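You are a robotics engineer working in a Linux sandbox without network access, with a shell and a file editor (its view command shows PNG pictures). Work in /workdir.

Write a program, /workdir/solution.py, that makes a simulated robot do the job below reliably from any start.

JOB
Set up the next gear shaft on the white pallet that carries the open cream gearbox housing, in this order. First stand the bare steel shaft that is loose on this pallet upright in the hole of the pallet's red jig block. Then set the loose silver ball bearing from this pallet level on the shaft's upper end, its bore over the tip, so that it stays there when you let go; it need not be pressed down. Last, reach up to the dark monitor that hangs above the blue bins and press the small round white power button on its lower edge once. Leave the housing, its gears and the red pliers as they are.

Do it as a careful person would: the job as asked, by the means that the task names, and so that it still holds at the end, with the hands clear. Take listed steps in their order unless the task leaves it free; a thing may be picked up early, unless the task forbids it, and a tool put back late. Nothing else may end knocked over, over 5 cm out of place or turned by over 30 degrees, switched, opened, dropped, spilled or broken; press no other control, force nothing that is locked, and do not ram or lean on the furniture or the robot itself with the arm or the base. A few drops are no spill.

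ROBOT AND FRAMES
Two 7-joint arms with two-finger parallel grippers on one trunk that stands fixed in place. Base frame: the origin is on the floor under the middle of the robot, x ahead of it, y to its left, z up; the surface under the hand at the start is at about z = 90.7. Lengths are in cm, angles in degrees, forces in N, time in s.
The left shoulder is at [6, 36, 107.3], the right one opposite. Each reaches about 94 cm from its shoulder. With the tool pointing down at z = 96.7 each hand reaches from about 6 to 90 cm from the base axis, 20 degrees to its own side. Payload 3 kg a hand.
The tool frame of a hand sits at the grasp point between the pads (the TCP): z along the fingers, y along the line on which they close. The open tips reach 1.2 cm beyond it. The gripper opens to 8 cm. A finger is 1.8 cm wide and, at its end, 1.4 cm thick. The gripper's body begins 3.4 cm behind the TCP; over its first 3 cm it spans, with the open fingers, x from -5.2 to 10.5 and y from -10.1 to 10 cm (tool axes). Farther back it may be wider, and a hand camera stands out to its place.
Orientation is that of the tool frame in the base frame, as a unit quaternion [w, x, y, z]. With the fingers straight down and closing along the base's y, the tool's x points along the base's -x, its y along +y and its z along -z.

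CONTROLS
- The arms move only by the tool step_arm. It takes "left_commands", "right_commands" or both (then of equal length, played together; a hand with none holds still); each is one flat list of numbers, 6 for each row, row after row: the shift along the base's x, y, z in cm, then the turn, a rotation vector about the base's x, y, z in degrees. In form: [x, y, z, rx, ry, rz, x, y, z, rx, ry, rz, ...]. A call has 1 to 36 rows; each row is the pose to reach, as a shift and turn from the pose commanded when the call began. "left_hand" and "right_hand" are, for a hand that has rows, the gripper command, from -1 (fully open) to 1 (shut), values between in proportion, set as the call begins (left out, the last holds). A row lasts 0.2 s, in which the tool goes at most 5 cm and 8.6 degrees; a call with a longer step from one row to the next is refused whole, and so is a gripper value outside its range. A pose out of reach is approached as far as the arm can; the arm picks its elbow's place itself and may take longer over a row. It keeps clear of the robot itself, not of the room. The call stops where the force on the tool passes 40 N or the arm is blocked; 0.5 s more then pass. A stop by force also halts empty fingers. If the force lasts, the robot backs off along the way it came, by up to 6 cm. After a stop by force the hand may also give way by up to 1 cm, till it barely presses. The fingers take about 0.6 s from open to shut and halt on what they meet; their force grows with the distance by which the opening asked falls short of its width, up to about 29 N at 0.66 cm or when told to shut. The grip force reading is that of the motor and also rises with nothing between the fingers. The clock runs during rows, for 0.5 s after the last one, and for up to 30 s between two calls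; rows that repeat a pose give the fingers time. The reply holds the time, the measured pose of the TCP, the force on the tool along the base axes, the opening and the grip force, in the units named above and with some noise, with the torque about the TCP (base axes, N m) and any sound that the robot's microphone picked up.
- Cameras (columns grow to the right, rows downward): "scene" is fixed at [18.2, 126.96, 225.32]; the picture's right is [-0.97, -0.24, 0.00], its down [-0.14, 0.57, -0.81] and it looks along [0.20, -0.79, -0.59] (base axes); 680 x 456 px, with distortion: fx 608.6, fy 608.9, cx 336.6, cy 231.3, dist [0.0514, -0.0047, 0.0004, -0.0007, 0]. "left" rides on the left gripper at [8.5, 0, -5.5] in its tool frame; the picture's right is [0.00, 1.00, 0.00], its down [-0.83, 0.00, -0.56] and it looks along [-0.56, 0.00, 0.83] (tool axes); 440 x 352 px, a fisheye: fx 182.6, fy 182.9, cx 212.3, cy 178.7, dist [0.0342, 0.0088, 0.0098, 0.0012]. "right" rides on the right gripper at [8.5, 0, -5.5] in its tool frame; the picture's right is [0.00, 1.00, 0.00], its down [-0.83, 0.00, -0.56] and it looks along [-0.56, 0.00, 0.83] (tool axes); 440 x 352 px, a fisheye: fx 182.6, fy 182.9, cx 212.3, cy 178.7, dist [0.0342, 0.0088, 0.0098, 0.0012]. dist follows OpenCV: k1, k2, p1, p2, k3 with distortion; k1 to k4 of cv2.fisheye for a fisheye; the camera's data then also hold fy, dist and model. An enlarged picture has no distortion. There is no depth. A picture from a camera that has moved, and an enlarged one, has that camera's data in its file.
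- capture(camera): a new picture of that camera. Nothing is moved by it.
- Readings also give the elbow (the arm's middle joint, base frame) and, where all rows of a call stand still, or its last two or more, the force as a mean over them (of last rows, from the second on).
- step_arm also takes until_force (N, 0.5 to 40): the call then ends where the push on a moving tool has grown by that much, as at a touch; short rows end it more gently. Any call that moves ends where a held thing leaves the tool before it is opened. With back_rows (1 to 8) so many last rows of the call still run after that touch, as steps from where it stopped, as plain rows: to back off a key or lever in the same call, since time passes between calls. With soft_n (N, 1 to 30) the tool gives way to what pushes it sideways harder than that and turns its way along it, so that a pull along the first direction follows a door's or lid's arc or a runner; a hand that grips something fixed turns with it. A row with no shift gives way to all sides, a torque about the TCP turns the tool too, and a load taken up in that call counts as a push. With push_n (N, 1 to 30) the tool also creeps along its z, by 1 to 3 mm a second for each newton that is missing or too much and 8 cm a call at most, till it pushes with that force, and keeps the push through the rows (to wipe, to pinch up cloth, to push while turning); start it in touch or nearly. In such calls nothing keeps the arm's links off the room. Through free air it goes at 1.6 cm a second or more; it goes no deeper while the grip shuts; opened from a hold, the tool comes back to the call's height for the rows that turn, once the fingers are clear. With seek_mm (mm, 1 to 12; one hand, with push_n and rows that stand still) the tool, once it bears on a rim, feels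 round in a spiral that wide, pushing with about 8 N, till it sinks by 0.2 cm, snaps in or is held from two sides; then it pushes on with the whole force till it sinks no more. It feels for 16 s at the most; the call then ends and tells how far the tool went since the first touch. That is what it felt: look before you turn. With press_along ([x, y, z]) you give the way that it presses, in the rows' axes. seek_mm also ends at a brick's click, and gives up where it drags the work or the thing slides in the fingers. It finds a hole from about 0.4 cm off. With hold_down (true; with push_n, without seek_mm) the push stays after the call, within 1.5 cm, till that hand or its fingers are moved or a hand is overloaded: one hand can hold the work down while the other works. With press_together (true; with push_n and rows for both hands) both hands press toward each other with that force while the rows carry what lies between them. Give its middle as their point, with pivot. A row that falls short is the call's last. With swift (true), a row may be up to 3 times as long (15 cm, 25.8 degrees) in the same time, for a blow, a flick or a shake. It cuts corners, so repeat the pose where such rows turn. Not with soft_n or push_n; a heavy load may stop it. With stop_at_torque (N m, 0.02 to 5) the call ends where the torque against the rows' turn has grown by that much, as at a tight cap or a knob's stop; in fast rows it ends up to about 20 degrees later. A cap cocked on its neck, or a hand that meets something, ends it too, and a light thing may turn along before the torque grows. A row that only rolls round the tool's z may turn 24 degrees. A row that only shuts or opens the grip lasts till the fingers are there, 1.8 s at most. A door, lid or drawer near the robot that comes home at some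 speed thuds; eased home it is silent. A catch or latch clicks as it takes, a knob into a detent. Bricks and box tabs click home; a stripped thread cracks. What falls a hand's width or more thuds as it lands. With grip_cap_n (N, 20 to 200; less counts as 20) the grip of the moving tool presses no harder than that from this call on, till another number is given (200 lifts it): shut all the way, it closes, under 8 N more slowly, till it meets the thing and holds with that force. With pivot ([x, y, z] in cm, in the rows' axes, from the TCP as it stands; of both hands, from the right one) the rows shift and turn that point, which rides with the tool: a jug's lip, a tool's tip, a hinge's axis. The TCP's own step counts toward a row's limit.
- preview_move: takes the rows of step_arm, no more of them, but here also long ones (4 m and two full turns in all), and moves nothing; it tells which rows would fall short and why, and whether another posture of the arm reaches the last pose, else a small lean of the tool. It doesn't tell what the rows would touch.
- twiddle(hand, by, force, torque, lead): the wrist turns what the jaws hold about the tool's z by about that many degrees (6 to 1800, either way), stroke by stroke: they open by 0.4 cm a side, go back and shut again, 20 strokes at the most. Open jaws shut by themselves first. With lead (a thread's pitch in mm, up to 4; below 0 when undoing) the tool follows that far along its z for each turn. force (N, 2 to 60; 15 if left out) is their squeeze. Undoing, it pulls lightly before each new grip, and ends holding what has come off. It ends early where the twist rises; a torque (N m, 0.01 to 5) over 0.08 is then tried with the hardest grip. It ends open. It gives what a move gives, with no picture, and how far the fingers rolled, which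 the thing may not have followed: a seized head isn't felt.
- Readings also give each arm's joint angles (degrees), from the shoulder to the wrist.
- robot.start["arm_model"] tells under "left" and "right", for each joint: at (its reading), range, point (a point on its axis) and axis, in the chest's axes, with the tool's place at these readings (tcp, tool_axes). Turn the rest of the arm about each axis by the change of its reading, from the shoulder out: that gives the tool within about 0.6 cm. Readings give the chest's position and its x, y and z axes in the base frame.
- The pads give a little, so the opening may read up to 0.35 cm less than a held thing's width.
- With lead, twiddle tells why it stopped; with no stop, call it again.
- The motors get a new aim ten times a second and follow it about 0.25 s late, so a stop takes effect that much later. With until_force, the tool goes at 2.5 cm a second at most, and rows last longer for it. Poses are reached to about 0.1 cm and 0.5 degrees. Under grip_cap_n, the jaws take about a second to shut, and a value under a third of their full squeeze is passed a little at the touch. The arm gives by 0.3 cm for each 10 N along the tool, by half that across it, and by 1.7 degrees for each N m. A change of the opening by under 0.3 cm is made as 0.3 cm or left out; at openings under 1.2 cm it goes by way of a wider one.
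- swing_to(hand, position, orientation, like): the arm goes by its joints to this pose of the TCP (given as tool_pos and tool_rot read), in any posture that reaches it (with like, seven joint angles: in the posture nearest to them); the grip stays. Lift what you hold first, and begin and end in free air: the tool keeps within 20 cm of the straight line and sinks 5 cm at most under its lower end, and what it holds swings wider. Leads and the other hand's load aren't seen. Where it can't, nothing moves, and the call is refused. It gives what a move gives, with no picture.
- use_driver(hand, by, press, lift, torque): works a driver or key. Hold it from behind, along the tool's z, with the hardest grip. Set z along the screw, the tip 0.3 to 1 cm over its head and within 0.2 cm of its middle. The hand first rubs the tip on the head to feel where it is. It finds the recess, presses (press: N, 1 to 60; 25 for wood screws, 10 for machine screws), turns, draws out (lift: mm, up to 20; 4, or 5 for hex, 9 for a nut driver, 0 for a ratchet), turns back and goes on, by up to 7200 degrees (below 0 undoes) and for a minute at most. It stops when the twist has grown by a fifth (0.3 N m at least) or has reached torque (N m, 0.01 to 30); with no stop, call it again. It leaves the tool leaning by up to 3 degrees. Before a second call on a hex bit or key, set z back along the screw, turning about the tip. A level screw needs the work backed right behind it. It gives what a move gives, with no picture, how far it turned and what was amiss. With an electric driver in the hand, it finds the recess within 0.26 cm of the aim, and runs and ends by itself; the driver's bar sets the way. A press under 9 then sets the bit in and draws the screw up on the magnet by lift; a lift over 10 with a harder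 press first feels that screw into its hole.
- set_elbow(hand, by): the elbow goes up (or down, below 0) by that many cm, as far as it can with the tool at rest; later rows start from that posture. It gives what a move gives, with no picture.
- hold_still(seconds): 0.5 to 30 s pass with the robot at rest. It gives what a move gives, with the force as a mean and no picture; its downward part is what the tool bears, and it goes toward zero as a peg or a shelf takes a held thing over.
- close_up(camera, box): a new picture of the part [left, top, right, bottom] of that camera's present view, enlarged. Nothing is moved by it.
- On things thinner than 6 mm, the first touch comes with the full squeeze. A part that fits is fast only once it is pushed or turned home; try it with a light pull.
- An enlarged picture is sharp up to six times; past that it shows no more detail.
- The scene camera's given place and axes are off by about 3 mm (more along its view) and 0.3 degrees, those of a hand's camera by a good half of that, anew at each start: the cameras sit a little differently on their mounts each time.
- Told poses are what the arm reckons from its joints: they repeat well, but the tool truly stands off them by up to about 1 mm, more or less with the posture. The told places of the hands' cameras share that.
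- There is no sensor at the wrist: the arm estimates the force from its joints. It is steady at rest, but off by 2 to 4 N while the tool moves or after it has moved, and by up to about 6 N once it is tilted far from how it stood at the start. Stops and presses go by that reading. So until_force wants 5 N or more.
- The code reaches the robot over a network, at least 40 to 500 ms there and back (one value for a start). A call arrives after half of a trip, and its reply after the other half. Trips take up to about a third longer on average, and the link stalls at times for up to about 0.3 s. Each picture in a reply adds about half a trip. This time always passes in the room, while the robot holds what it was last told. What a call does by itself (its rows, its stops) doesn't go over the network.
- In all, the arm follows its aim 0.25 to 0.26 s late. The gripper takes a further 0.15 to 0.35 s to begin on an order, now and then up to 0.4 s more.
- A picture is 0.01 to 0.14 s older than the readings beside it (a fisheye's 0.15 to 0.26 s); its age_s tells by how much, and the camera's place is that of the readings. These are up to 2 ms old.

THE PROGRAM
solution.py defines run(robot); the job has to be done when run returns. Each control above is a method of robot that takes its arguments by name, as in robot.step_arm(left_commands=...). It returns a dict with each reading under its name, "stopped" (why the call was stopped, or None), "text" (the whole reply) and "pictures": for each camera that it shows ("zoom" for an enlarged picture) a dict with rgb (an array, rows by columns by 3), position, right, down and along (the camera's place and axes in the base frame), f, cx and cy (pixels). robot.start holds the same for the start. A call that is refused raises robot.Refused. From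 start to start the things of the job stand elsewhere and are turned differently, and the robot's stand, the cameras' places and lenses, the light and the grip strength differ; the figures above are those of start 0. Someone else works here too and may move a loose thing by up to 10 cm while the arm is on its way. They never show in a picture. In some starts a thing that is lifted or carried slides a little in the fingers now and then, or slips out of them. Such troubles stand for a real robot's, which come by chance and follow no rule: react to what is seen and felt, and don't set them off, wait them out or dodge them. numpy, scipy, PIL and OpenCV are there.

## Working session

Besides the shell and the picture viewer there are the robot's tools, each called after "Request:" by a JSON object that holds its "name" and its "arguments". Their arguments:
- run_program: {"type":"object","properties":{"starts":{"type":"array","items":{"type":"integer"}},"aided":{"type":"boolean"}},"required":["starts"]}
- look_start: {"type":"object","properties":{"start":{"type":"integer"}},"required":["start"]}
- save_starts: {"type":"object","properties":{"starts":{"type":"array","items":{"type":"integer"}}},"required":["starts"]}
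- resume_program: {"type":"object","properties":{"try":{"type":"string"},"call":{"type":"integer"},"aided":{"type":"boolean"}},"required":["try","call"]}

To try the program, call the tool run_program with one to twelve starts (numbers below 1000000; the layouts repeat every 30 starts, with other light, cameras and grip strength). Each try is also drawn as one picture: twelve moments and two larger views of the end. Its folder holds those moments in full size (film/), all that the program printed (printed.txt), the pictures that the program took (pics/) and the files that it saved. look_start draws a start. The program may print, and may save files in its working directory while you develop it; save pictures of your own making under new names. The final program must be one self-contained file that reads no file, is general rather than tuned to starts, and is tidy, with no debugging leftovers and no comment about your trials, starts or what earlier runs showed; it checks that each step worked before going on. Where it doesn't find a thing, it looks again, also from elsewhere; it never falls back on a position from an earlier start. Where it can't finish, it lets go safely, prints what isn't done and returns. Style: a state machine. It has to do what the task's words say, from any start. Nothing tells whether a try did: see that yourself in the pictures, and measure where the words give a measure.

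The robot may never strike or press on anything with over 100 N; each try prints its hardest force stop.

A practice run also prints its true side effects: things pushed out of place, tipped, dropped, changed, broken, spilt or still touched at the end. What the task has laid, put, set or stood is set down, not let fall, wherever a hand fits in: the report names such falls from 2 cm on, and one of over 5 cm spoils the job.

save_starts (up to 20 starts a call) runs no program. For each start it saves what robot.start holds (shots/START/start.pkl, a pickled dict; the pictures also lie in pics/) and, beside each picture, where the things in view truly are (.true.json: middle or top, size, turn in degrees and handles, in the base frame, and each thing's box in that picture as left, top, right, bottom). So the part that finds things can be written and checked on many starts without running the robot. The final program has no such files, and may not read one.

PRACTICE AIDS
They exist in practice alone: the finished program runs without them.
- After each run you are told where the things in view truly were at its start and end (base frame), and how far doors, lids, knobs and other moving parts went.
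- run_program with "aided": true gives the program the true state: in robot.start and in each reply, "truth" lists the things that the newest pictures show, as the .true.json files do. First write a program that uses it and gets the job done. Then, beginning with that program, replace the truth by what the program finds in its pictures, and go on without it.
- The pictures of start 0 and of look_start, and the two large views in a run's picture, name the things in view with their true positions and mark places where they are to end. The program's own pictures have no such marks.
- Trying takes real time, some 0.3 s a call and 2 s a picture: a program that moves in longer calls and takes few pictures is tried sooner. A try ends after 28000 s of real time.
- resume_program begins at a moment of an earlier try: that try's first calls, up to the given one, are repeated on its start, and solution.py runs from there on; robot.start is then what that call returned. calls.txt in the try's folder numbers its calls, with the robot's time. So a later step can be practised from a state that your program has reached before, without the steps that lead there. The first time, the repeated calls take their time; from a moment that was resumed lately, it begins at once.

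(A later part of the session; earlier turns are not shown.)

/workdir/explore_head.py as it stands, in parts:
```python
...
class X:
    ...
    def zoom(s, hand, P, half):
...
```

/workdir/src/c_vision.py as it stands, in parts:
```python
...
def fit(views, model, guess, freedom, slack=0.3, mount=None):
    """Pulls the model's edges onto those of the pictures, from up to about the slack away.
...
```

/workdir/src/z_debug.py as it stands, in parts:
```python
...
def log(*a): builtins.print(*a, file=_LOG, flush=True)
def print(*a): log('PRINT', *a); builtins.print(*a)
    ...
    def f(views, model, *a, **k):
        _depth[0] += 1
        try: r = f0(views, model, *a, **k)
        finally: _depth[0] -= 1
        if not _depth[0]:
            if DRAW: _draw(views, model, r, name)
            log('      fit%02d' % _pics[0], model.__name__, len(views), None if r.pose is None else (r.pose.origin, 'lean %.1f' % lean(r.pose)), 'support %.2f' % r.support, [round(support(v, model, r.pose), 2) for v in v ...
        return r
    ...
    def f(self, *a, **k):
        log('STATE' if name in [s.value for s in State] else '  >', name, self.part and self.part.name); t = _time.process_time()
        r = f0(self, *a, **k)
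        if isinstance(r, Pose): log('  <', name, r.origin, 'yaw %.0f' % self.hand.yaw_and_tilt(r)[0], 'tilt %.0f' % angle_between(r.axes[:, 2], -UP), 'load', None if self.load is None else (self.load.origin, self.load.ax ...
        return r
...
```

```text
truly, at the end (base frame, cm): steel shaft middle [65.7, 0.9, 98.2], turned -90.0 degrees; near jig's hole top [65.6, 0.9, 92.8], turned 158.0 degrees; ball bearing middle [65.6, 0.9, 103.4], turned 155.0 degrees; mouth of the shaft's upper journal top [65.6, 0.9, 102.7], turned -90.0 degrees; monitor power button middle [82.0, -2.7, 146.6], slid to -0.0 (shut 0.0, open 0.2); track roller middle [36.0, -39.2, 88.0], turned to 0.0 degrees (shut 0.0, open 360.0); track roller middle [36.0, -34.6, 88.0], turned to 0.0 degrees (shut 0.0, open 360.0); track roller middle [36.0, -43.7, 88.0], turned to 0.0 degrees (shut 0.0, open 360.0); track roller middle [36.0, -30.1, 88.0], turned to 0.0 degrees (shut 0.0, open 360.0); track roller middle [36.0, -48.3, 88.0], turned to 0.0 degrees (shut 0.0, open 360.0); small gear assembly middle [44.5, -9.3, 99.8], turned 180.0 degrees; input shaft middle [44.9, -9.3, 99.8], turned to 0.0 degrees (shut 0.0, open 360.0); track roller middle [36.0, -25.5, 88.0], turned to 0.0 degrees (shut 0.0, open 360.0); track roller middle [36.0, 24.5, 88.0], turned to 0.0 degrees (shut 0.0, open 360.0); thumb screw middle [66.5, 59.3, 100.8], turned 180.0 degrees; track roller middle [36.0, -52.8, 88.0], turned to 0.0 degrees (shut 0.0, open 360.0)
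truly, parts that move: green acknowledge button slides from 0 (shut) to 3 (open) mm: -0 at the start, -0 to -0 on the way, -0 at the end; input shaft turns from 0 (shut) to 360 (open) degrees: -0 at the start, -0 to -0 on the way, 0 at the end; track roller turns from 0 (shut) to 360 (open) degrees: 0 at the start, 0 to 0 on the way, 0 at the end; track roller turns from 0 (shut) to 360 (open) degrees: 0 at the start, 0 to 0 on the way, 0 at the end; track roller turns from 0 (shut) to 360 (open) degrees: 0 at the start, 0 to 0 on the way, 0 at the end; track roller turns from 0 (shut) to 360 (open) degrees: 0 at the start, 0 to 0 on the way, 0 at the end; track roller turns from 0 (shut) to 360 (open) degrees: 0 at the start, 0 to 0 on the way, 0 at the end; track roller turns from 0 (shut) to 360 (open) degrees: 0 at the start, 0 to 0 on the way, 0 at the end
Setback: the left hand fell short: stopped in row 8 (left hand): the held thing left the tool; the commanded pose is now the measured one.
Setback: the bearing is not on its seat.

start 48: the program ran to its end; ended at 268 s after 118 calls; force stops 0; side effects: none; picture: runs/021_start48/film.png
truly, at the start (base frame, cm): steel shaft middle [68.4, -9.8, 97.4], turned 98.0 degrees; near jig's hole top [62.2, -1.1, 92.8], turned 180.0 degrees; ball bearing middle [63.2, 6.9, 92.7], turned 179.0 degrees; mouth of the shaft's upper journal top [68.4, -9.8, 101.9], turned 98.0 degrees; oil bottle middle [88.2, -27.2, 126.3], turned -180.0 degrees; thumb screw middle [66.5, 59.3, 100.8], turned 180.0 degrees; 4 mm hex driver bit middle [89.4, 19.7, 108.2], turned -180.0 degrees; input shaft middle [44.9, -9.3, 99.8], turned to -0.0 degrees (shut 0.0, open 360.0); small gear assembly middle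 [44.5, -9.3, 99.8], turned -180.0 degrees; 5 mm hex driver bit middle [89.4, 18.1, 108.2], turned -180.0 degrees; parts bin middle [99.4, -41.0, 129.4], turned -180.0 degrees; cross screwdriver middle [77.0, 43.0, 93.5], turned -172.0 degrees; track roller middle [68.6, -34.6, 88.0], turned to 0.0 degrees (shut 0.0, open 360.0); track roller middle [68.6, -39.2, 88.0], turned to 0.0 degrees (shut 0.0, open 360.0); track roller middle [68.6, -30.1, 88.0], turned to 0.0 degrees (shut 0.0, open 360.0); gearbox cover middle [66.5, 69.1, 102.9], turned 180.0 degrees
truly, at the end (base frame, cm): steel shaft middle [62.3, -1.0, 98.2], turned 98.0 degrees; near jig's hole top [62.2, -1.0, 92.8], turned -180.0 degrees; ball bearing middle [62.3, -1.0, 103.4], turned 179.0 degrees; mouth of the shaft's upper journal top [62.3, -1.0, 102.7], turned 98.0 degrees; monitor power button middle [82.0, -2.7, 146.6], slid to -0.0 (shut 0.0, open 0.2); track roller middle [36.0, -39.2, 88.0], turned to 0.0 degrees (shut 0.0, open 360.0); track roller middle [36.0, -34.6, 88.0], turned to 0.0 degrees (shut 0.0, open 360.0); track roller middle [36.0, -43.7, 88.0], turned to 0.0 degrees (shut 0.0, open 360.0); track roller middle [36.0, -30.1, 88.0], turned to 0.0 degrees (shut 0.0, open 360.0); track roller middle [36.0, -48.3, 88.0], turned to 0.0 degrees (shut 0.0, open 360.0); small gear assembly middle [44.5, -9.3, 99.8], turned -180.0 degrees; input shaft middle [44.9, -9.3, 99.8], turned to -0.0 degrees (shut 0.0, open 360.0); track roller middle [36.0, -25.5, 88.0], turned to 0.0 degrees (shut 0.0, open 360.0); thumb screw middle [66.5, 59.3, 100.8], turned 180.0 degrees; track roller middle [36.0, 24.5, 88.0], turned to 0.0 degrees (shut 0.0, open 360.0); track roller middle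 [36.0, -52.8, 88.0], turned to 0.0 degrees (shut 0.0, open 360.0)
truly, parts that move: input shaft turns from 0 (shut) to 360 (open) degrees: -0 at the start, -0 to -0 on the way, -0 at the end; track roller turns from 0 (shut) to 360 (open) degrees: 0 at the start, 0 to 0 on the way, 0 at the end; track roller turns from 0 (shut) to 360 (open) degrees: 0 at the start, 0 to 0 on the way, 0 at the end; track roller turns from 0 (shut) to 360 (open) degrees: 0 at the start, 0 to 0 on the way, 0 at the end; track roller turns from 0 (shut) to 360 (open) degrees: 0 at the start, 0 to 0 on the way, 0 at the end; track roller turns from 0 (shut) to 360 (open) degrees: 0 at the start, 0 to 0 on the way, 0 at the end; track roller turns from 0 (shut) to 360 (open) degrees: 0 at the start, 0 to 0 on the way, 0 at the end; track roller turns from 0 (shut) to 360 (open) degrees: 0 at the start, 0 to 0 on the way, 0 at the end
Setback: the bearing is no longer where it was seen.
Setback: the bearing is no longer where it was seen.
Setback: the bearing is no longer where it was seen.

start 51: the program ran to its end; ended at 186 s after 96 calls; force stops 0; side effects: none; picture: runs/021_start51/film.png
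truly, at the start (base frame, cm): steel shaft middle [66.1, -9.3, 97.4], turned 114.0 degrees; near jig's hole top [62.2, 3.9, 92.8], turned 180.0 degrees; ball bearing middle [67.3, 14.4, 92.7], turned -45.0 degrees; mouth of the shaft's upper journal top [66.1, -9.3, 101.9], turned 114.0 degrees; oil bottle cap middle [88.2, -22.2, 130.2], turned -180.0 degrees; oil bottle middle [88.2, -22.2, 126.3], turned -180.0 degrees; 4 mm hex driver bit middle [89.4, 24.7, 108.2], turned -180.0 degrees; 5 mm hex driver bit middle [89.4, 23.1, 108.2], turned -180.0 degrees; green acknowledge button middle [93.4, 31.4, 111.1], slid to -0.0 (shut 0.0, open 0.3); thumb screw middle [66.5, 64.3, 100.8], turned 180.0 degrees; pliers handle middle [51.9, 17.0, 92.6], turned to 30.0 degrees (shut 0.0, open 38.0); gearbox cover middle [46.4, -66.8, 102.9], turned -180.0 degrees; parts bin middle [99.4, -36.0, 129.4], turned -180.0 degrees; track roller middle [68.6, -34.2, 88.0], turned to 0.0 degrees (shut 0.0, open 360.0); track roller middle [68.6, -38.7, 88.0], turned to 0.0 degrees (shut 0.0, open 360.0); cross screwdriver middle [77.0, 48.0, 93.5], turned -172.0 degrees
truly, at the end (base frame, cm): steel shaft middle [62.2, 3.9, 98.2], turned 114.0 degrees; near jig's hole top [62.2, 3.9, 92.8], turned 180.0 degrees; ball bearing middle [62.2, 3.9, 103.4], turned -45.0 degrees; mouth of the shaft's upper journal top [62.2, 3.9, 102.7], turned 114.0 degrees; monitor power button middle [82.0, 2.3, 146.6], slid to -0.0 (shut 0.0, open 0.2); track roller middle [36.0, -38.7, 88.0], turned to 0.0 degrees (shut 0.0, open 360.0); gearbox cover middle [46.4, -66.8, 102.9], turned -180.0 degrees; track roller middle [36.0, -34.2, 88.0], turned to 0.0 degrees (shut 0.0, open 360.0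); track roller middle [36.0, -43.3, 88.0], turned to 0.0 degrees (shut 0.0, open 360.0); track roller middle [36.0, -29.6, 88.0], turned to 0.0 degrees (shut 0.0, open 360.0); track roller middle [36.0, 29.5, 88.0], turned to 0.0 degrees (shut 0.0, open 360.0); track roller middle [36.0, -47.8, 88.0], turned to 0.0 degrees (shut 0.0, open 360.0); pliers handle middle [51.9, 17.0, 92.6], turned to 30.0 degrees (shut 0.0, open 38.0); track roller middle [36.0, -25.1, 88.0], turned to 0.0 degrees (shut 0.0, open 360.0); track roller middle [36.0, 25.0, 88.0], turned to 0.0 degrees (shut 0.0, open 360.0); track roller middle [36.0, -52.4, 88.0], turned to -0.0 degrees (shut 0.0, open 360.0)
truly, parts that move: green acknowledge button slides from 0 (shut) to 3 (open) mm: -0 at the start, -0 to -0 on the way, -0 at the end; pliers handle turns from 0 (shut) to 38 (open) degrees: 30 at the start, 30 to 30 on the way, 30 at the end; track roller turns from 0 (shut) to 360 (open) degrees: 0 at the start, 0 to 0 on the way, 0 at the end; track roller turns from 0 (shut) to 360 (open) degrees: 0 at the start, 0 to 0 on the way, 0 at the end; track roller turns from 0 (shut) to 360 (open) degrees: 0 at the start, 0 to 0 on the way, 0 at the end; track roller turns from 0 (shut) to 360 (open) degrees: 0 at the start, 0 to 0 on the way, 0 at the end; track roller turns from 0 (shut) to 360 (open) degrees: 0 at the start, 0 to 0 on the way, 0 at the end; track roller turns from 0 (shut) to 360 (open) degrees: 0 at the start, 0 to 0 on the way, 0 at the end
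```

```bash
cd /workdir; cat > lg.py <<'EOF'
import sys,re
R='runs/%s/log.txt'%sys.argv[1]; a=int(sys.argv[2]); b=int(sys.argv[3]); n=0
for l in open(R):
    m=re.match(r'\s+(\d+) (t=|look)',l)
    if m: n=int(m.group(1))
    if a<=n<=b and 'look' not in l:
        l=re.sub(r'elbow \[.*?\] q \[.*?\]','',l); l=re.sub(r'array|; the commanded pose is now the measured one','',l); l=re.sub(r'\s+',' ',l); l=re.sub(r"\['stopped.*",'',l)
        print(l[:190])
EOF
python3 lg.py 021_start45 13 85
```

```text
 13 t=26.1 r [ 54.03 -3.47 115.81] yaw 77 tilt 0.2 open 7.99 F [-1.4, 0.4, -0.9] 
 fit05 shaft_edges 1 (([ 52.11, -13.77, 91.89]), 'lean 0.2') support 0.88 
 15 t=28.8 r [ 51.85 -14.98 111.08] yaw 77 tilt 0.2 open 7.99 F [-1.6, 0.7, -1.0] 
 17 t=32.6 r [ 50.82 -13.5 111.15] yaw -12 tilt 0.3 open 7.99 F [-0.4, 0.1, -0.6] 
 fit06 shaft_edges 2 (([ 52.15, -13.66, 92.01]), 'lean 0.1') support 0.85 [0.83, 0.88] 
STATE pick_part shaft 
 > plan_grasp shaft 
 < plan_grasp [ 52.14 -13.66 99.91] yaw 25 tilt 0 load None 0.1s 
 19 t=35.8 r [ 50.82 -13.49 111.15] yaw -12 tilt 0.3 open 4.5 F [-0.4, 0.1, -0.7] 
 20 t=38.0 r [ 52.11 -13.66 106.43] yaw 25 tilt 0.2 open 4.5 F [-0.6, 0.5, -0.5] 
 fit07 seated_shaft_edges 1 (([ 52.06, -13.67, 92.09]), 'lean 0.1') support 0.90 
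 22 t=43.3 r [ 52.11 -13.63 99.94] yaw 25 tilt 0.2 open 4.5 F [-0.9, 0.9, 0.9] 
 fit08 seated_shaft_edges 1 (([ 52.04, -13.74, 92.1 ]), 'lean 0.3') support 0.83 
 24 t=45.9 r [ 52.1 -13.61 99.96] yaw 25 tilt 0.3 open 2.88 F [-1.8, 1.2, 0.8] 
STATE place_part shaft 
 25 t=47.2 r [ 52.07 -13.68 105.09] yaw 25 tilt 0.2 open 1.33 F [-0.9, 0.8, -3.8] stopped in row 4 (right hand): the held thing left the tool 
PRINT Setback: the right hand fell short: stopped in row 4 (right hand): the held thing left the tool. 
STATE recover shaft 
STATE place_part shaft 
 26 t=49.3 r [ 57.1 -5.98 106.59] yaw 25 tilt 0.2 open 1.33 F [-1.4, -0.9, -3.1] 
 TRUTH steel shaft [57.0, -6.1, 100.6] 0 
 TRUTH near jig's hole [58.7, -1.6, 92.8] None 
 > measure_load shaft 
 fit09 seated_shaft_edges 1 (([57.88, -5.74, 99.12]), 'lean 8.4') support 0.35 
 fit10 seated_shaft_edges 1 (([56.94, -6.11, 95.19]), 'lean 0.6') support 0.83 
 < measure_load [56.94 -6.11 95.19] yaw 72 tilt 179 load (([ 0.19, -0.08, 11.4 ]), ([-0.01, 0. , -1. ])) 0.7s 
 fit11 jig_edges 1 (([57.01, -5.88, 95.74]), 'lean 0.1') support 0.26 
 > find_jig shaft 
 fit12 jig_edges 1 (([58.72, -1.49, 95.68]), 'lean 0.0') support 0.70 
 28 t=53.2 r [ 58.77 -1.41 110.09] yaw 25 tilt 0.5 open 1.33 F [-0.8, 0.2, -3.0] 
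 TRUTH steel shaft [58.7, -1.5, 103.8] 0 
 > measure_load shaft 
 fit13 seated_shaft_edges 1 (([58.74, -1.49, 98.47]), 'lean 0.2') support 0.86 
 < measure_load [58.74 -1.49 98.47] yaw -69 tilt 180 load (([ 0.16, -0.09, 11.62]), ([-0.01, 0.01, -1. ])) 0.0s 
 fit14 jig_edges 1 (([58.72, -1.51, 95.71]), 'lean 0.0') support 0.85 
 30 t=55.4 r [ 58.81 -1.43 107.79] yaw 25 tilt 0.6 open 1.33 F [0.7, 0.8, -2.7] 
 31 t=59.5 r [ 58.83 -1.42 104.48] yaw 25 tilt 0.5 open 1.33 F [-0.6, 0.1, -2.2] stopped in row 17 (right hand): the force on the tool changed by as much as was asked; the commanded pose now
 TRUTH steel shaft [58.8, -1.5, 98.2] 0 
 TRUTH near jig's hole [58.7, -1.5, 92.8] None 
 > measure_load shaft 
 fit15 seated_shaft_edges 1 (([58.74, -1.49, 92.86]), 'lean 0.1') support 0.83 
 < measure_load [58.74 -1.49 92.86] yaw 164 tilt 180 load (([ 0.21, -0.05, 11.62]), ([-0.01, 0. , -1. ])) 0.0s 
 33 t=62.1 r [ 58.83 -1.42 104.48] yaw 25 tilt 0.5 open 4.43 F [-0.4, 0.2, 0.7] 
 34 t=64.6 r [ 58.79 -1.42 110.98] yaw 25 tilt 0.5 open 4.43 F [-0.6, 0.7, 0.8] 
STATE check_part shaft 
 35 t=65.8 r [ 57.93 -1.82 111.19] yaw 25 tilt 0.3 open 4.43 F [-0.9, 0.1, 0.4] 
 37 t=69.7 r [ 59.18 -2.25 111.21] yaw 115 tilt 0.2 open 4.43 F [-1.4, 1.0, 1.3] 
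 fit16 seated_shaft_edges 2 (([58.77, -1.47, 92.86]), 'lean 0.1') support 0.85 [0.89, 0.82] 
STATE find_part bearing 
 39 t=72.3 r [ 54.06 -3.49 115.75] yaw 78 tilt 0.3 open 4.43 F [0.0, 0.2, -0.1] 
 fit17 bearing_edges 1 (([60.71, 9.59, 91.94]), 'lean 0.1') support 0.62 
 41 t=75.2 r [ 61.22 13.13 108.58] yaw 78 tilt 0.2 open 4.43 F [-0.1, 0.2, 1.4] 
 43 t=79.0 r [ 56.92 10.49 108.65] yaw 168 tilt 0.4 open 4.43 F [-0.7, 1.1, -0.4] 
 fit18 bearing_edges 2 (([60.56, 9.63, 91.78]), 'lean 3.1') support 0.79 [0.78, 0.8] 
STATE pick_part bearing 
 > plan_grasp bearing 
 < plan_grasp [60.6 9.58 93.56] yaw 140 tilt 3 load None 0.1s 
 45 t=81.8 r [ 56.93 10.49 108.65] yaw 168 tilt 0.4 open 6.34 F [-0.7, 1.2, -0.5] 
 46 t=83.9 r [ 60.63 9.61 100.05] yaw 140 tilt 3.6 open 6.34 F [0.1, 1.3, -0.1] 
 fit19 bearing_edges 1 (([60.56, 9.54, 92. ]), 'lean 0.5') support 0.85 
 48 t=88.6 r [60.69 9.58 94.72] yaw 140 tilt 3.5 open 6.34 F [-0.8, 0.9, 0.8] stopped in row 19 (right hand): the force on the tool changed by as much as was asked; the commanded pose now li
PRINT Setback: the fingers met something on their way to the bearing. 
STATE recover bearing 
STATE find_part bearing 
 49 t=94.0 r [ 54.07 -3.47 111.63] yaw 77 tilt 0.3 open 6.34 F [0.4, -0.2, -0.8] 
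 50 t=95.7 r [ 54.09 -3.49 115.81] yaw 77 tilt 0.3 open 6.34 F [-2.1, 0.8, -1.1] 
 TRUTH ball bearing [58.0, 6.3, 92.7] 0 
 fit20 bearing_edges 1 (([58.26, 6.35, 91.88]), 'lean 0.2') support 0.48 
 52 t=98.5 r [ 59.18 10.24 108.54] yaw 77 tilt 0.3 open 6.34 F [-1.2, 0.0, -0.6] 
 54 t=102.3 r [ 54.46 7.23 108.57] yaw 167 tilt 0.3 open 6.34 F [-0.1, 1.8, 0.2] 
 fit21 bearing_edges 2 (([58.01, 6.4 , 91.88]), 'lean 0.7') support 0.82 [0.82, 0.83] 
STATE pick_part bearing 
 > plan_grasp bearing 
 < plan_grasp [58.02 6.39 93.49] yaw 65 tilt 1 load None 0.1s 
 56 t=104.8 r [ 54.47 7.23 108.57] yaw 167 tilt 0.3 open 6.34 F [-0.1, 1.7, 0.1] 
 57 t=108.9 r [58.06 6.41 99.99] yaw 65 tilt 0.7 open 6.34 F [-1.1, 0.4, 0.7] 
 fit22 bearing_edges 1 (([58.03, 6.36, 92.06]), 'lean 0.4') support 0.83 
 59 t=114.1 r [58.08 6.41 93.46] yaw 65 tilt 0.7 open 6.34 F [-1.1, 0.2, 0.4] 
 fit23 bearing_edges 1 (([57.96, 6.23, 92.12]), 'lean 1.2') support 0.41 
PRINT Setback: the bearing is no longer where it was seen. 
STATE recover bearing 
STATE find_part bearing 
 61 t=119.6 r [ 54.13 -3.5 115.78] yaw 78 tilt 0.2 open 6.34 F [-0.4, 1.2, -0.2] 
 fit24 bearing_edges 1 (([58.24, 6.34, 91.88]), 'lean 0.2') support 0.50 
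 63 t=122.3 r [ 59.14 10.23 108.57] yaw 78 tilt 0.2 open 6.34 F [-0.9, 1.5, 0.3] 
 65 t=126.2 r [ 54.46 7.23 108.58] yaw 168 tilt 0.3 open 6.34 F [-0.9, -0.1, -0.3] 
 fit25 bearing_edges 2 (([58.02, 6.4 , 91.92]), 'lean 0.2') support 0.83 [0.83, 0.84] 
STATE pick_part bearing 
 > plan_grasp bearing 
 < plan_grasp [58.01 6.39 93.44] yaw 65 tilt 0 load None 0.1s 
 67 t=128.6 r [ 54.46 7.24 108.57] yaw 168 tilt 0.3 open 6.34 F [-1.0, 0.0, -0.2] 
 68 t=132.7 r [58.04 6.38 99.95] yaw 65 tilt 0.2 open 6.34 F [-0.3, 1.3, -0.8] 
 fit26 bearing_edges 1 (([58.01, 6.37, 92.07]), 'lean 0.4') support 0.82 
 70 t=137.9 r [58.01 6.46 93.44] yaw 65 tilt 0.2 open 6.34 F [-1.0, -1.0, -1.2] 
 fit27 bearing_edges 1 (([58. , 6.28, 92.11]), 'lean 1.3') support 0.43 
PRINT Setback: the bearing is no longer where it was seen. 
STATE recover bearing 
STATE find_part bearing 
 72 t=143.5 r [ 54.05 -3.46 115.81] yaw 77 tilt 0.3 open 6.34 F [1.3, 1.8, 0.0] 
 fit28 bearing_edges 1 (([58.22, 6.44, 91.86]), 'lean 0.2') support 0.52 
 74 t=146.4 r [ 59.13 10.33 108.56] yaw 77 tilt 0.3 open 6.34 F [-0.6, 0.8, -0.6] 
 76 t=150.2 r [ 54.36 7.3 108.58] yaw 167 tilt 0.3 open 6.34 F [-0.9, -0.4, 0.4] 
 fit29 bearing_edges 2 (([58. , 6.45, 91.8 ]), 'lean 2.9') support 0.80 [0.77, 0.82] 
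STATE pick_part bearing 
 > plan_grasp bearing 
 < plan_grasp [58.02 6.39 93.62] yaw 65 tilt 3 load None 0.1s 
 78 t=152.6 r [ 54.37 7.3 108.58] yaw 167 tilt 0.3 open 6.34 F [-0.9, -0.5, 0.4] 
 79 t=156.9 r [ 58.04 6.41 100.1 ] yaw 65 tilt 2.9 open 6.34 F [-0.6, 0.6, 1.3] 
 fit30 bearing_edges 1 (([58.04, 6.37, 92.06]), 'lean 0.5') support 0.80 
 81 t=162.1 r [58.07 6.44 93.6 ] yaw 65 tilt 2.9 open 6.34 F [-1.0, 0.3, 0.6] 
 fit31 bearing_edges 1 (([57.93, 6.17, 92.15]), 'lean 1.1') support 0.37 
PRINT Setback: the bearing is no longer where it was seen. 
STATE recover bearing 
STATE find_part bearing 
 83 t=167.6 r [ 54.1 -3.44 115.8 ] yaw 78 tilt 0.1 open 6.34 F [0.9, 1.4, -0.8] 
 fit32 bearing_edges 1 (([58.2 , 6.35, 91.88]), 'lean 0.2') support 0.57 
 85 t=170.4 r [ 59.14 10.22 108.55] yaw 78 tilt 0.1 open 6.34 F [-1.3, -0.1, 1.9] 
```

```bash
cd /workdir && grep -h -B1 "no longer" runs/021_start48/log.txt runs/021_start34/log.txt | grep fit; python3 - <<'EOF'
import cv2,numpy as np,glob
fs=[glob.glob('runs/021_start45/fit%02d*'%n)[0] for n in (22,23,10)]+['runs/021_start45/pics/'+sorted(f.split('/')[-1] for f in glob.glob('runs/021_start45/pics/*zoom.png'))[20]]
import re
L=open('runs/021_start48/log.txt').read().split('\n')
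ns=[int(re.search(r'fit(\d+)',L[i-1]).group(1)) for i,l in enumerate(L) if 'no longer' in l]
fs+=[glob.glob('runs/021_start48/fit%02d*'%n)[0] for n in ns+[ns[-1]+4]]
ims=[cv2.resize(cv2.imread(f),(440,440)) for f in fs]
cv2.imwrite('view/a.png',np.vstack([np.hstack(ims[:4]),np.hstack(ims[4:8])]))
EOF
```

```text
      fit16 bearing_edges 1 (array([63.16,  6.99, 92.07]), 'lean 0.6') support 0.60  
      fit20 bearing_edges 1 (array([63.15,  6.98, 92.07]), 'lean 0.9') support 0.60  
      fit24 bearing_edges 1 (array([63.13,  6.97, 92.04]), 'lean 0.9') support 0.59  
      fit17 bearing_edges 1 (array([63.73, 10.16, 91.96]), 'lean 5.7') support 0.22  
```

View /workdir/view/a.png

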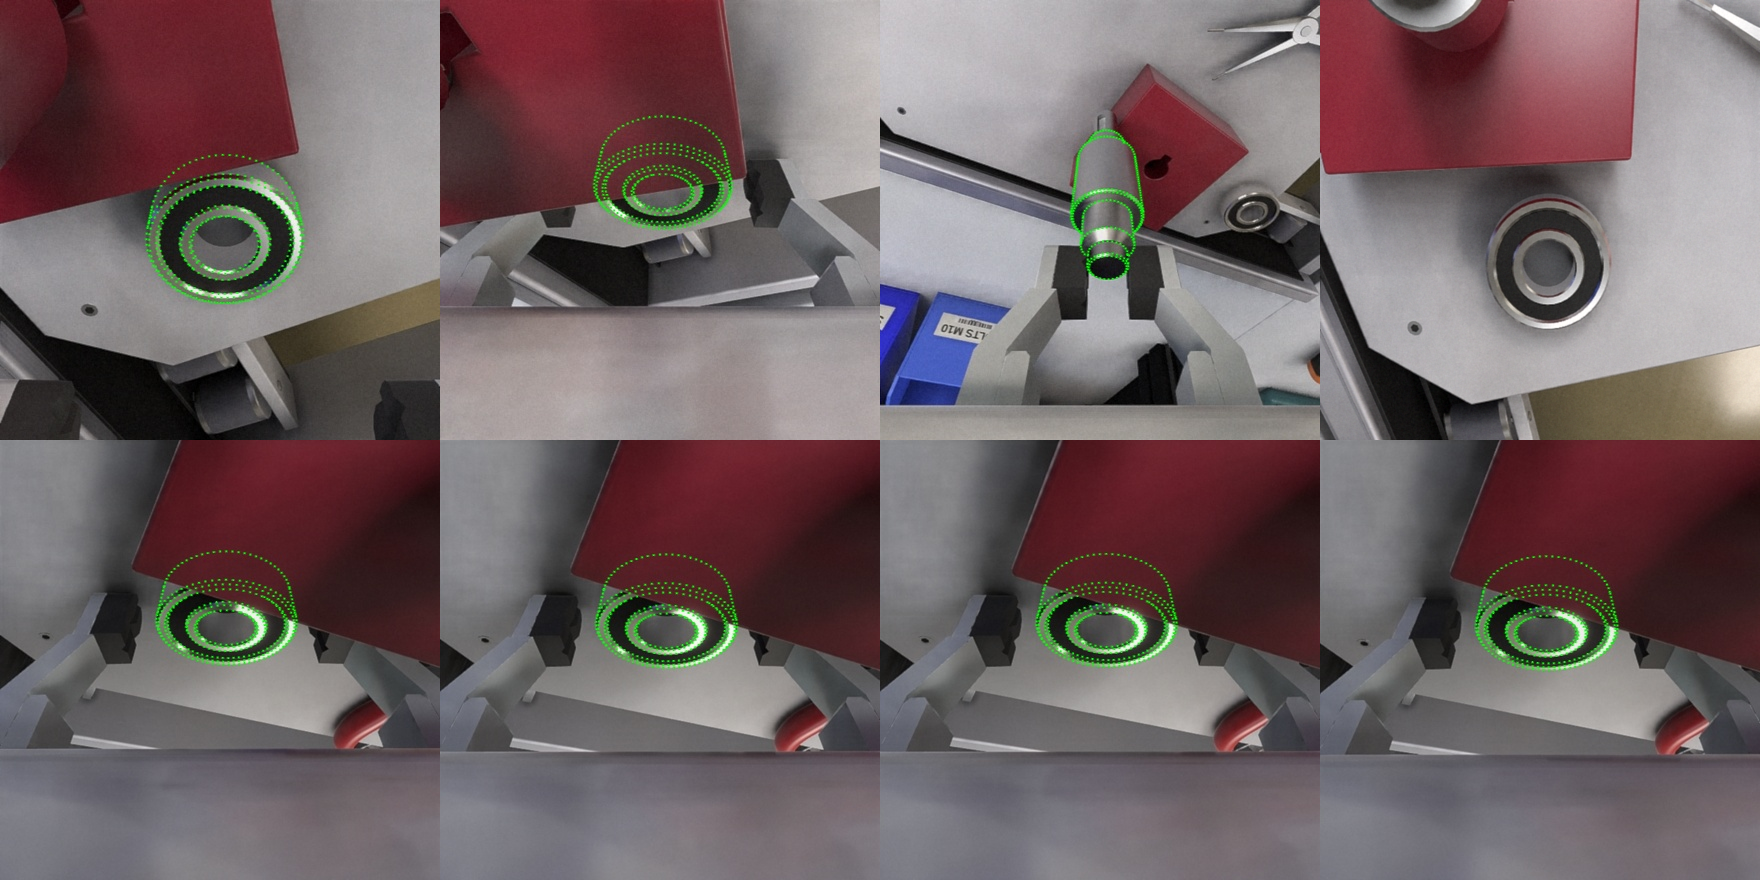

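```bash
cd /workdir && python3 lg.py 021_start37 23 70 | grep -v "^ > \|^STATE rec" | cut -c1-150 | awk '!/ t=/ || /stopped/ || /open 2.8/'; echo; python3 lg.py 021_start47 55 85 | grep -B3 -A14 "held thing left" | cut -c1-150 | head -24; echo; python3 lg.py 021_start39 38 60 | grep -B6 -A7 "fingers met" | cut -c1-150
```

```text
 fit08 seated_shaft_edges 1 (([54.63, -0.76, 92.12]), 'lean 0.2') support 0.87 
 25 t=52.5 r [ 54.57 -0.78 100.07] yaw 205 tilt 0.2 open 2.88 F [-0.5, -0.1, -2.2] 
STATE place_part shaft 
 26 t=54.1 r [ 54.51 -0.8 106.73] yaw 205 tilt 0.2 open 0.0 F [-1.1, -0.4, -1.6] stopped in row 6 (right hand): the held thing left the tool 
PRINT Setback: the right hand fell short: stopped in row 6 (right hand): the held thing left the tool. 
STATE check_part shaft 
 TRUTH steel shaft [54.2, -0.2, 97.4] 0 
 fit09 seated_shaft_edges 2 (([64.33, -1.01, 92.28]), 'lean 4.9') support 0.12 [0.13, 0.12] 
PRINT Setback: the shaft is not on its seat. 
STATE find_part shaft 
 fit10 shaft_edges 1 (([54.12, -0.2 , 91.98]), 'lean 0.1') support 0.66 
 fit11 shaft_edges 2 (([54.22, -0.16, 92.05]), 'lean 0.2') support 0.81 [0.8, 0.83] 
STATE pick_part shaft 
 < plan_grasp [54.22 -0.18 99.95] yaw 200 tilt 0 load None 0.6s 
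 fit12 seated_shaft_edges 1 (([54.27, -0.19, 92.13]), 'lean 0.1') support 0.88 
 fit13 seated_shaft_edges 1 (([54.25, -0.19, 92.12]), 'lean 0.1') support 0.90 
 43 t=88.2 r [54.22 -0.19 99.98] yaw 200 tilt 0.4 open 2.85 F [-2.4, 0.7, -1.0] 
STATE place_part shaft 
 44 t=89.7 r [ 54.18 -0.25 105.81] yaw 200 tilt 0.5 open 0.0 F [-2.9, -0.5, -2.0] stopped in row 5 (right hand): the held thing left the tool 
PRINT Setback: the right hand fell short: stopped in row 5 (right hand): the held thing left the tool. 
STATE check_part shaft 
 fit14 seated_shaft_edges 2 (([64.77, 0.18, 93.53]), 'lean 2.9') support 0.12 [0.15, 0.09] 
PRINT Setback: the shaft is not on its seat. 
STATE find_part shaft 
 fit15 shaft_edges 1 (([54.06, -0.21, 91.98]), 'lean 0.1') support 0.69 
 fit16 shaft_edges 2 (([54.18, -0.19, 92.1 ]), 'lean 0.2') support 0.85 [0.86, 0.83] 
STATE pick_part shaft 
 < plan_grasp [ 54.16 -0.21 100. ] yaw 200 tilt 0 load None 0.5s 
 fit17 seated_shaft_edges 1 (([54.2 , -0.21, 92.12]), 'lean 0.1') support 0.91 
 fit18 seated_shaft_edges 1 (([54.17, -0.22, 92.13]), 'lean 0.0') support 0.90 
 61 t=123.8 r [ 54.16 -0.17 100.03] yaw 200 tilt 0.4 open 2.85 F [-1.7, -0.3, -2.0] 
STATE place_part shaft 
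 62 t=127.7 r [ 64.47 -0.01 106.69] yaw 200 tilt 0.4 open 2.85 F [-1.7, 0.6, -5.2] 
 TRUTH steel shaft [64.4, -0.1, 103.8] 0 
 fit19 seated_shaft_edges 1 (([64.96, 0.19, 98.99]), 'lean 2.8') support 0.58 
 fit20 seated_shaft_edges 1 (([64.44, -0.02, 98.48]), 'lean 0.2') support 0.83 
 < measure_load [64.44 -0.02 98.48] yaw 41 tilt 180 load (([-0.08, 0.01, 8.21]), ([ 0., -0., -1.])) 0.6s 
 fit21 jig_edges 1 (([64.46, -0.08, 95.77]), 'lean 0.1') support 0.80 
 64 t=130.7 r [ 64.51 -0.02 104.49] yaw 200 tilt 0.4 open 2.85 F [-2.1, 0.5, -3.9] 
 65 t=134.8 r [ 64.52 -0.08 101.12] yaw 200 tilt 0.4 open 2.85 F [-2.3, 0.2, -3.2] stopped in row 17 (right hand): the force on the tool changed by as
 TRUTH steel shaft [64.5, -0.1, 98.2] 0 
 fit22 seated_shaft_edges 1 (([64.47, -0.1 , 92.93]), 'lean 0.0') support 0.83 
 < measure_load [64.47 -0.1 92.93] yaw 170 tilt 180 load (([-0.11, 0.01, 8.19]), ([ 0.01, -0. , -1. ])) 0.0s 
STATE check_part shaft 

 fit17 bearing_edges 1 (([65.29, 12.97, 92.12]), 'lean 0.1') support 0.83 
 58 t=126.0 l [65.26 12.85 93.56] yaw -115 tilt 1.0 open 4.61 F [-2.1, -0.1, 2.0] 
STATE place_part bearing 
 59 t=128.3 l [ 65.24 12.89 103.77] yaw -115 tilt 1.0 open 0.0 F [-1.6, 0.7, 0.4] stopped in row 8 (left hand): the held thing left the tool 
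PRINT Setback: the left hand fell short: stopped in row 8 (left hand): the held thing left the tool. 
STATE recover bearing 
STATE check_part bearing 
 60 t=130.6 l [ 63.37 -4.08 113.12] yaw -115 tilt 0.1 open 0.0 F [-0.8, -0.4, 2.4] 
 TRUTH ball bearing [64.1, 13.3, 92.7] 0 
 62 t=134.9 l [ 68.17 -0.14 113.16] yaw -25 tilt 0.3 open 0.0 F [-2.6, -0.1, 0.5] 
 fit18 bearing_edges 2 (([ 65.3 , 0.6 , 102.46]), 'lean 13.4') support 0.31 [0.27, 0.35] 
PRINT Setback: the bearing is not on its seat. 
STATE find_part bearing 
 64 t=138.3 l [ 58.58 -2.8 115.83] yaw -80 tilt 0.2 open 0.0 F [-0.1, -0.1, 1.9] 
 fit19 bearing_edges 1 (([63.89, 13.18, 92.07]), 'lean 0.1') support 0.70 
 66 t=141.2 l [ 64.66 9.26 108.74] yaw -80 tilt 0.2 open 0.0 F [-2.3, 0.7, 1.1] 
 68 t=145.5 l [ 67.71 13.88 108.74] yaw 10 tilt 0.2 open 0.0 F [-2.2, -1.6, 1.0] 
 fit20 bearing_edges 2 (([64.11, 13.16, 91.98]), 'lean 1.3') support 0.84 [0.8, 0.87] 
STATE pick_part bearing 

 > plan_grasp bearing 
 < plan_grasp [58.42 7.57 93.61] yaw 70 tilt 3 load None 0.1s 
 42 t=77.9 r [ 54.73 8.19 108.61] yaw 172 tilt 0.4 open 6.26 F [-0.7, 1.3, -1.1] 
 43 t=81.9 r [ 58.44 7.63 100.1 ] yaw 70 tilt 3.0 open 6.26 F [-1.4, 0.3, -0.5] 
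 fit16 bearing_edges 1 (([58.39, 7.57, 92.03]), 'lean 0.6') support 0.86 
 45 t=86.6 r [58.47 7.63 94.52] yaw 70 tilt 3.0 open 6.26 F [-1.1, 0.2, 0.5] stopped in row 20 (right hand): the force on the tool changed by as much 
PRINT Setback: the fingers met something on their way to the bearing. 
STATE recover bearing 
STATE find_part bearing 
 46 t=91.8 r [ 53.81 1.48 115.8 ] yaw 82 tilt 0.3 open 6.26 F [-1.3, 0.4, -1.0] 
 TRUTH steel shaft [60.2, -3.0, 98.2] 0 
 TRUTH near jig's hole [60.2, -3.0, 92.8] None 
 TRUTH ball bearing [54.2, 11.9, 92.7] 0 
 fit17 bearing_edges 1 (([54.25, 11.8 , 91.93]), 'lean 0.1') support 0.65 
```

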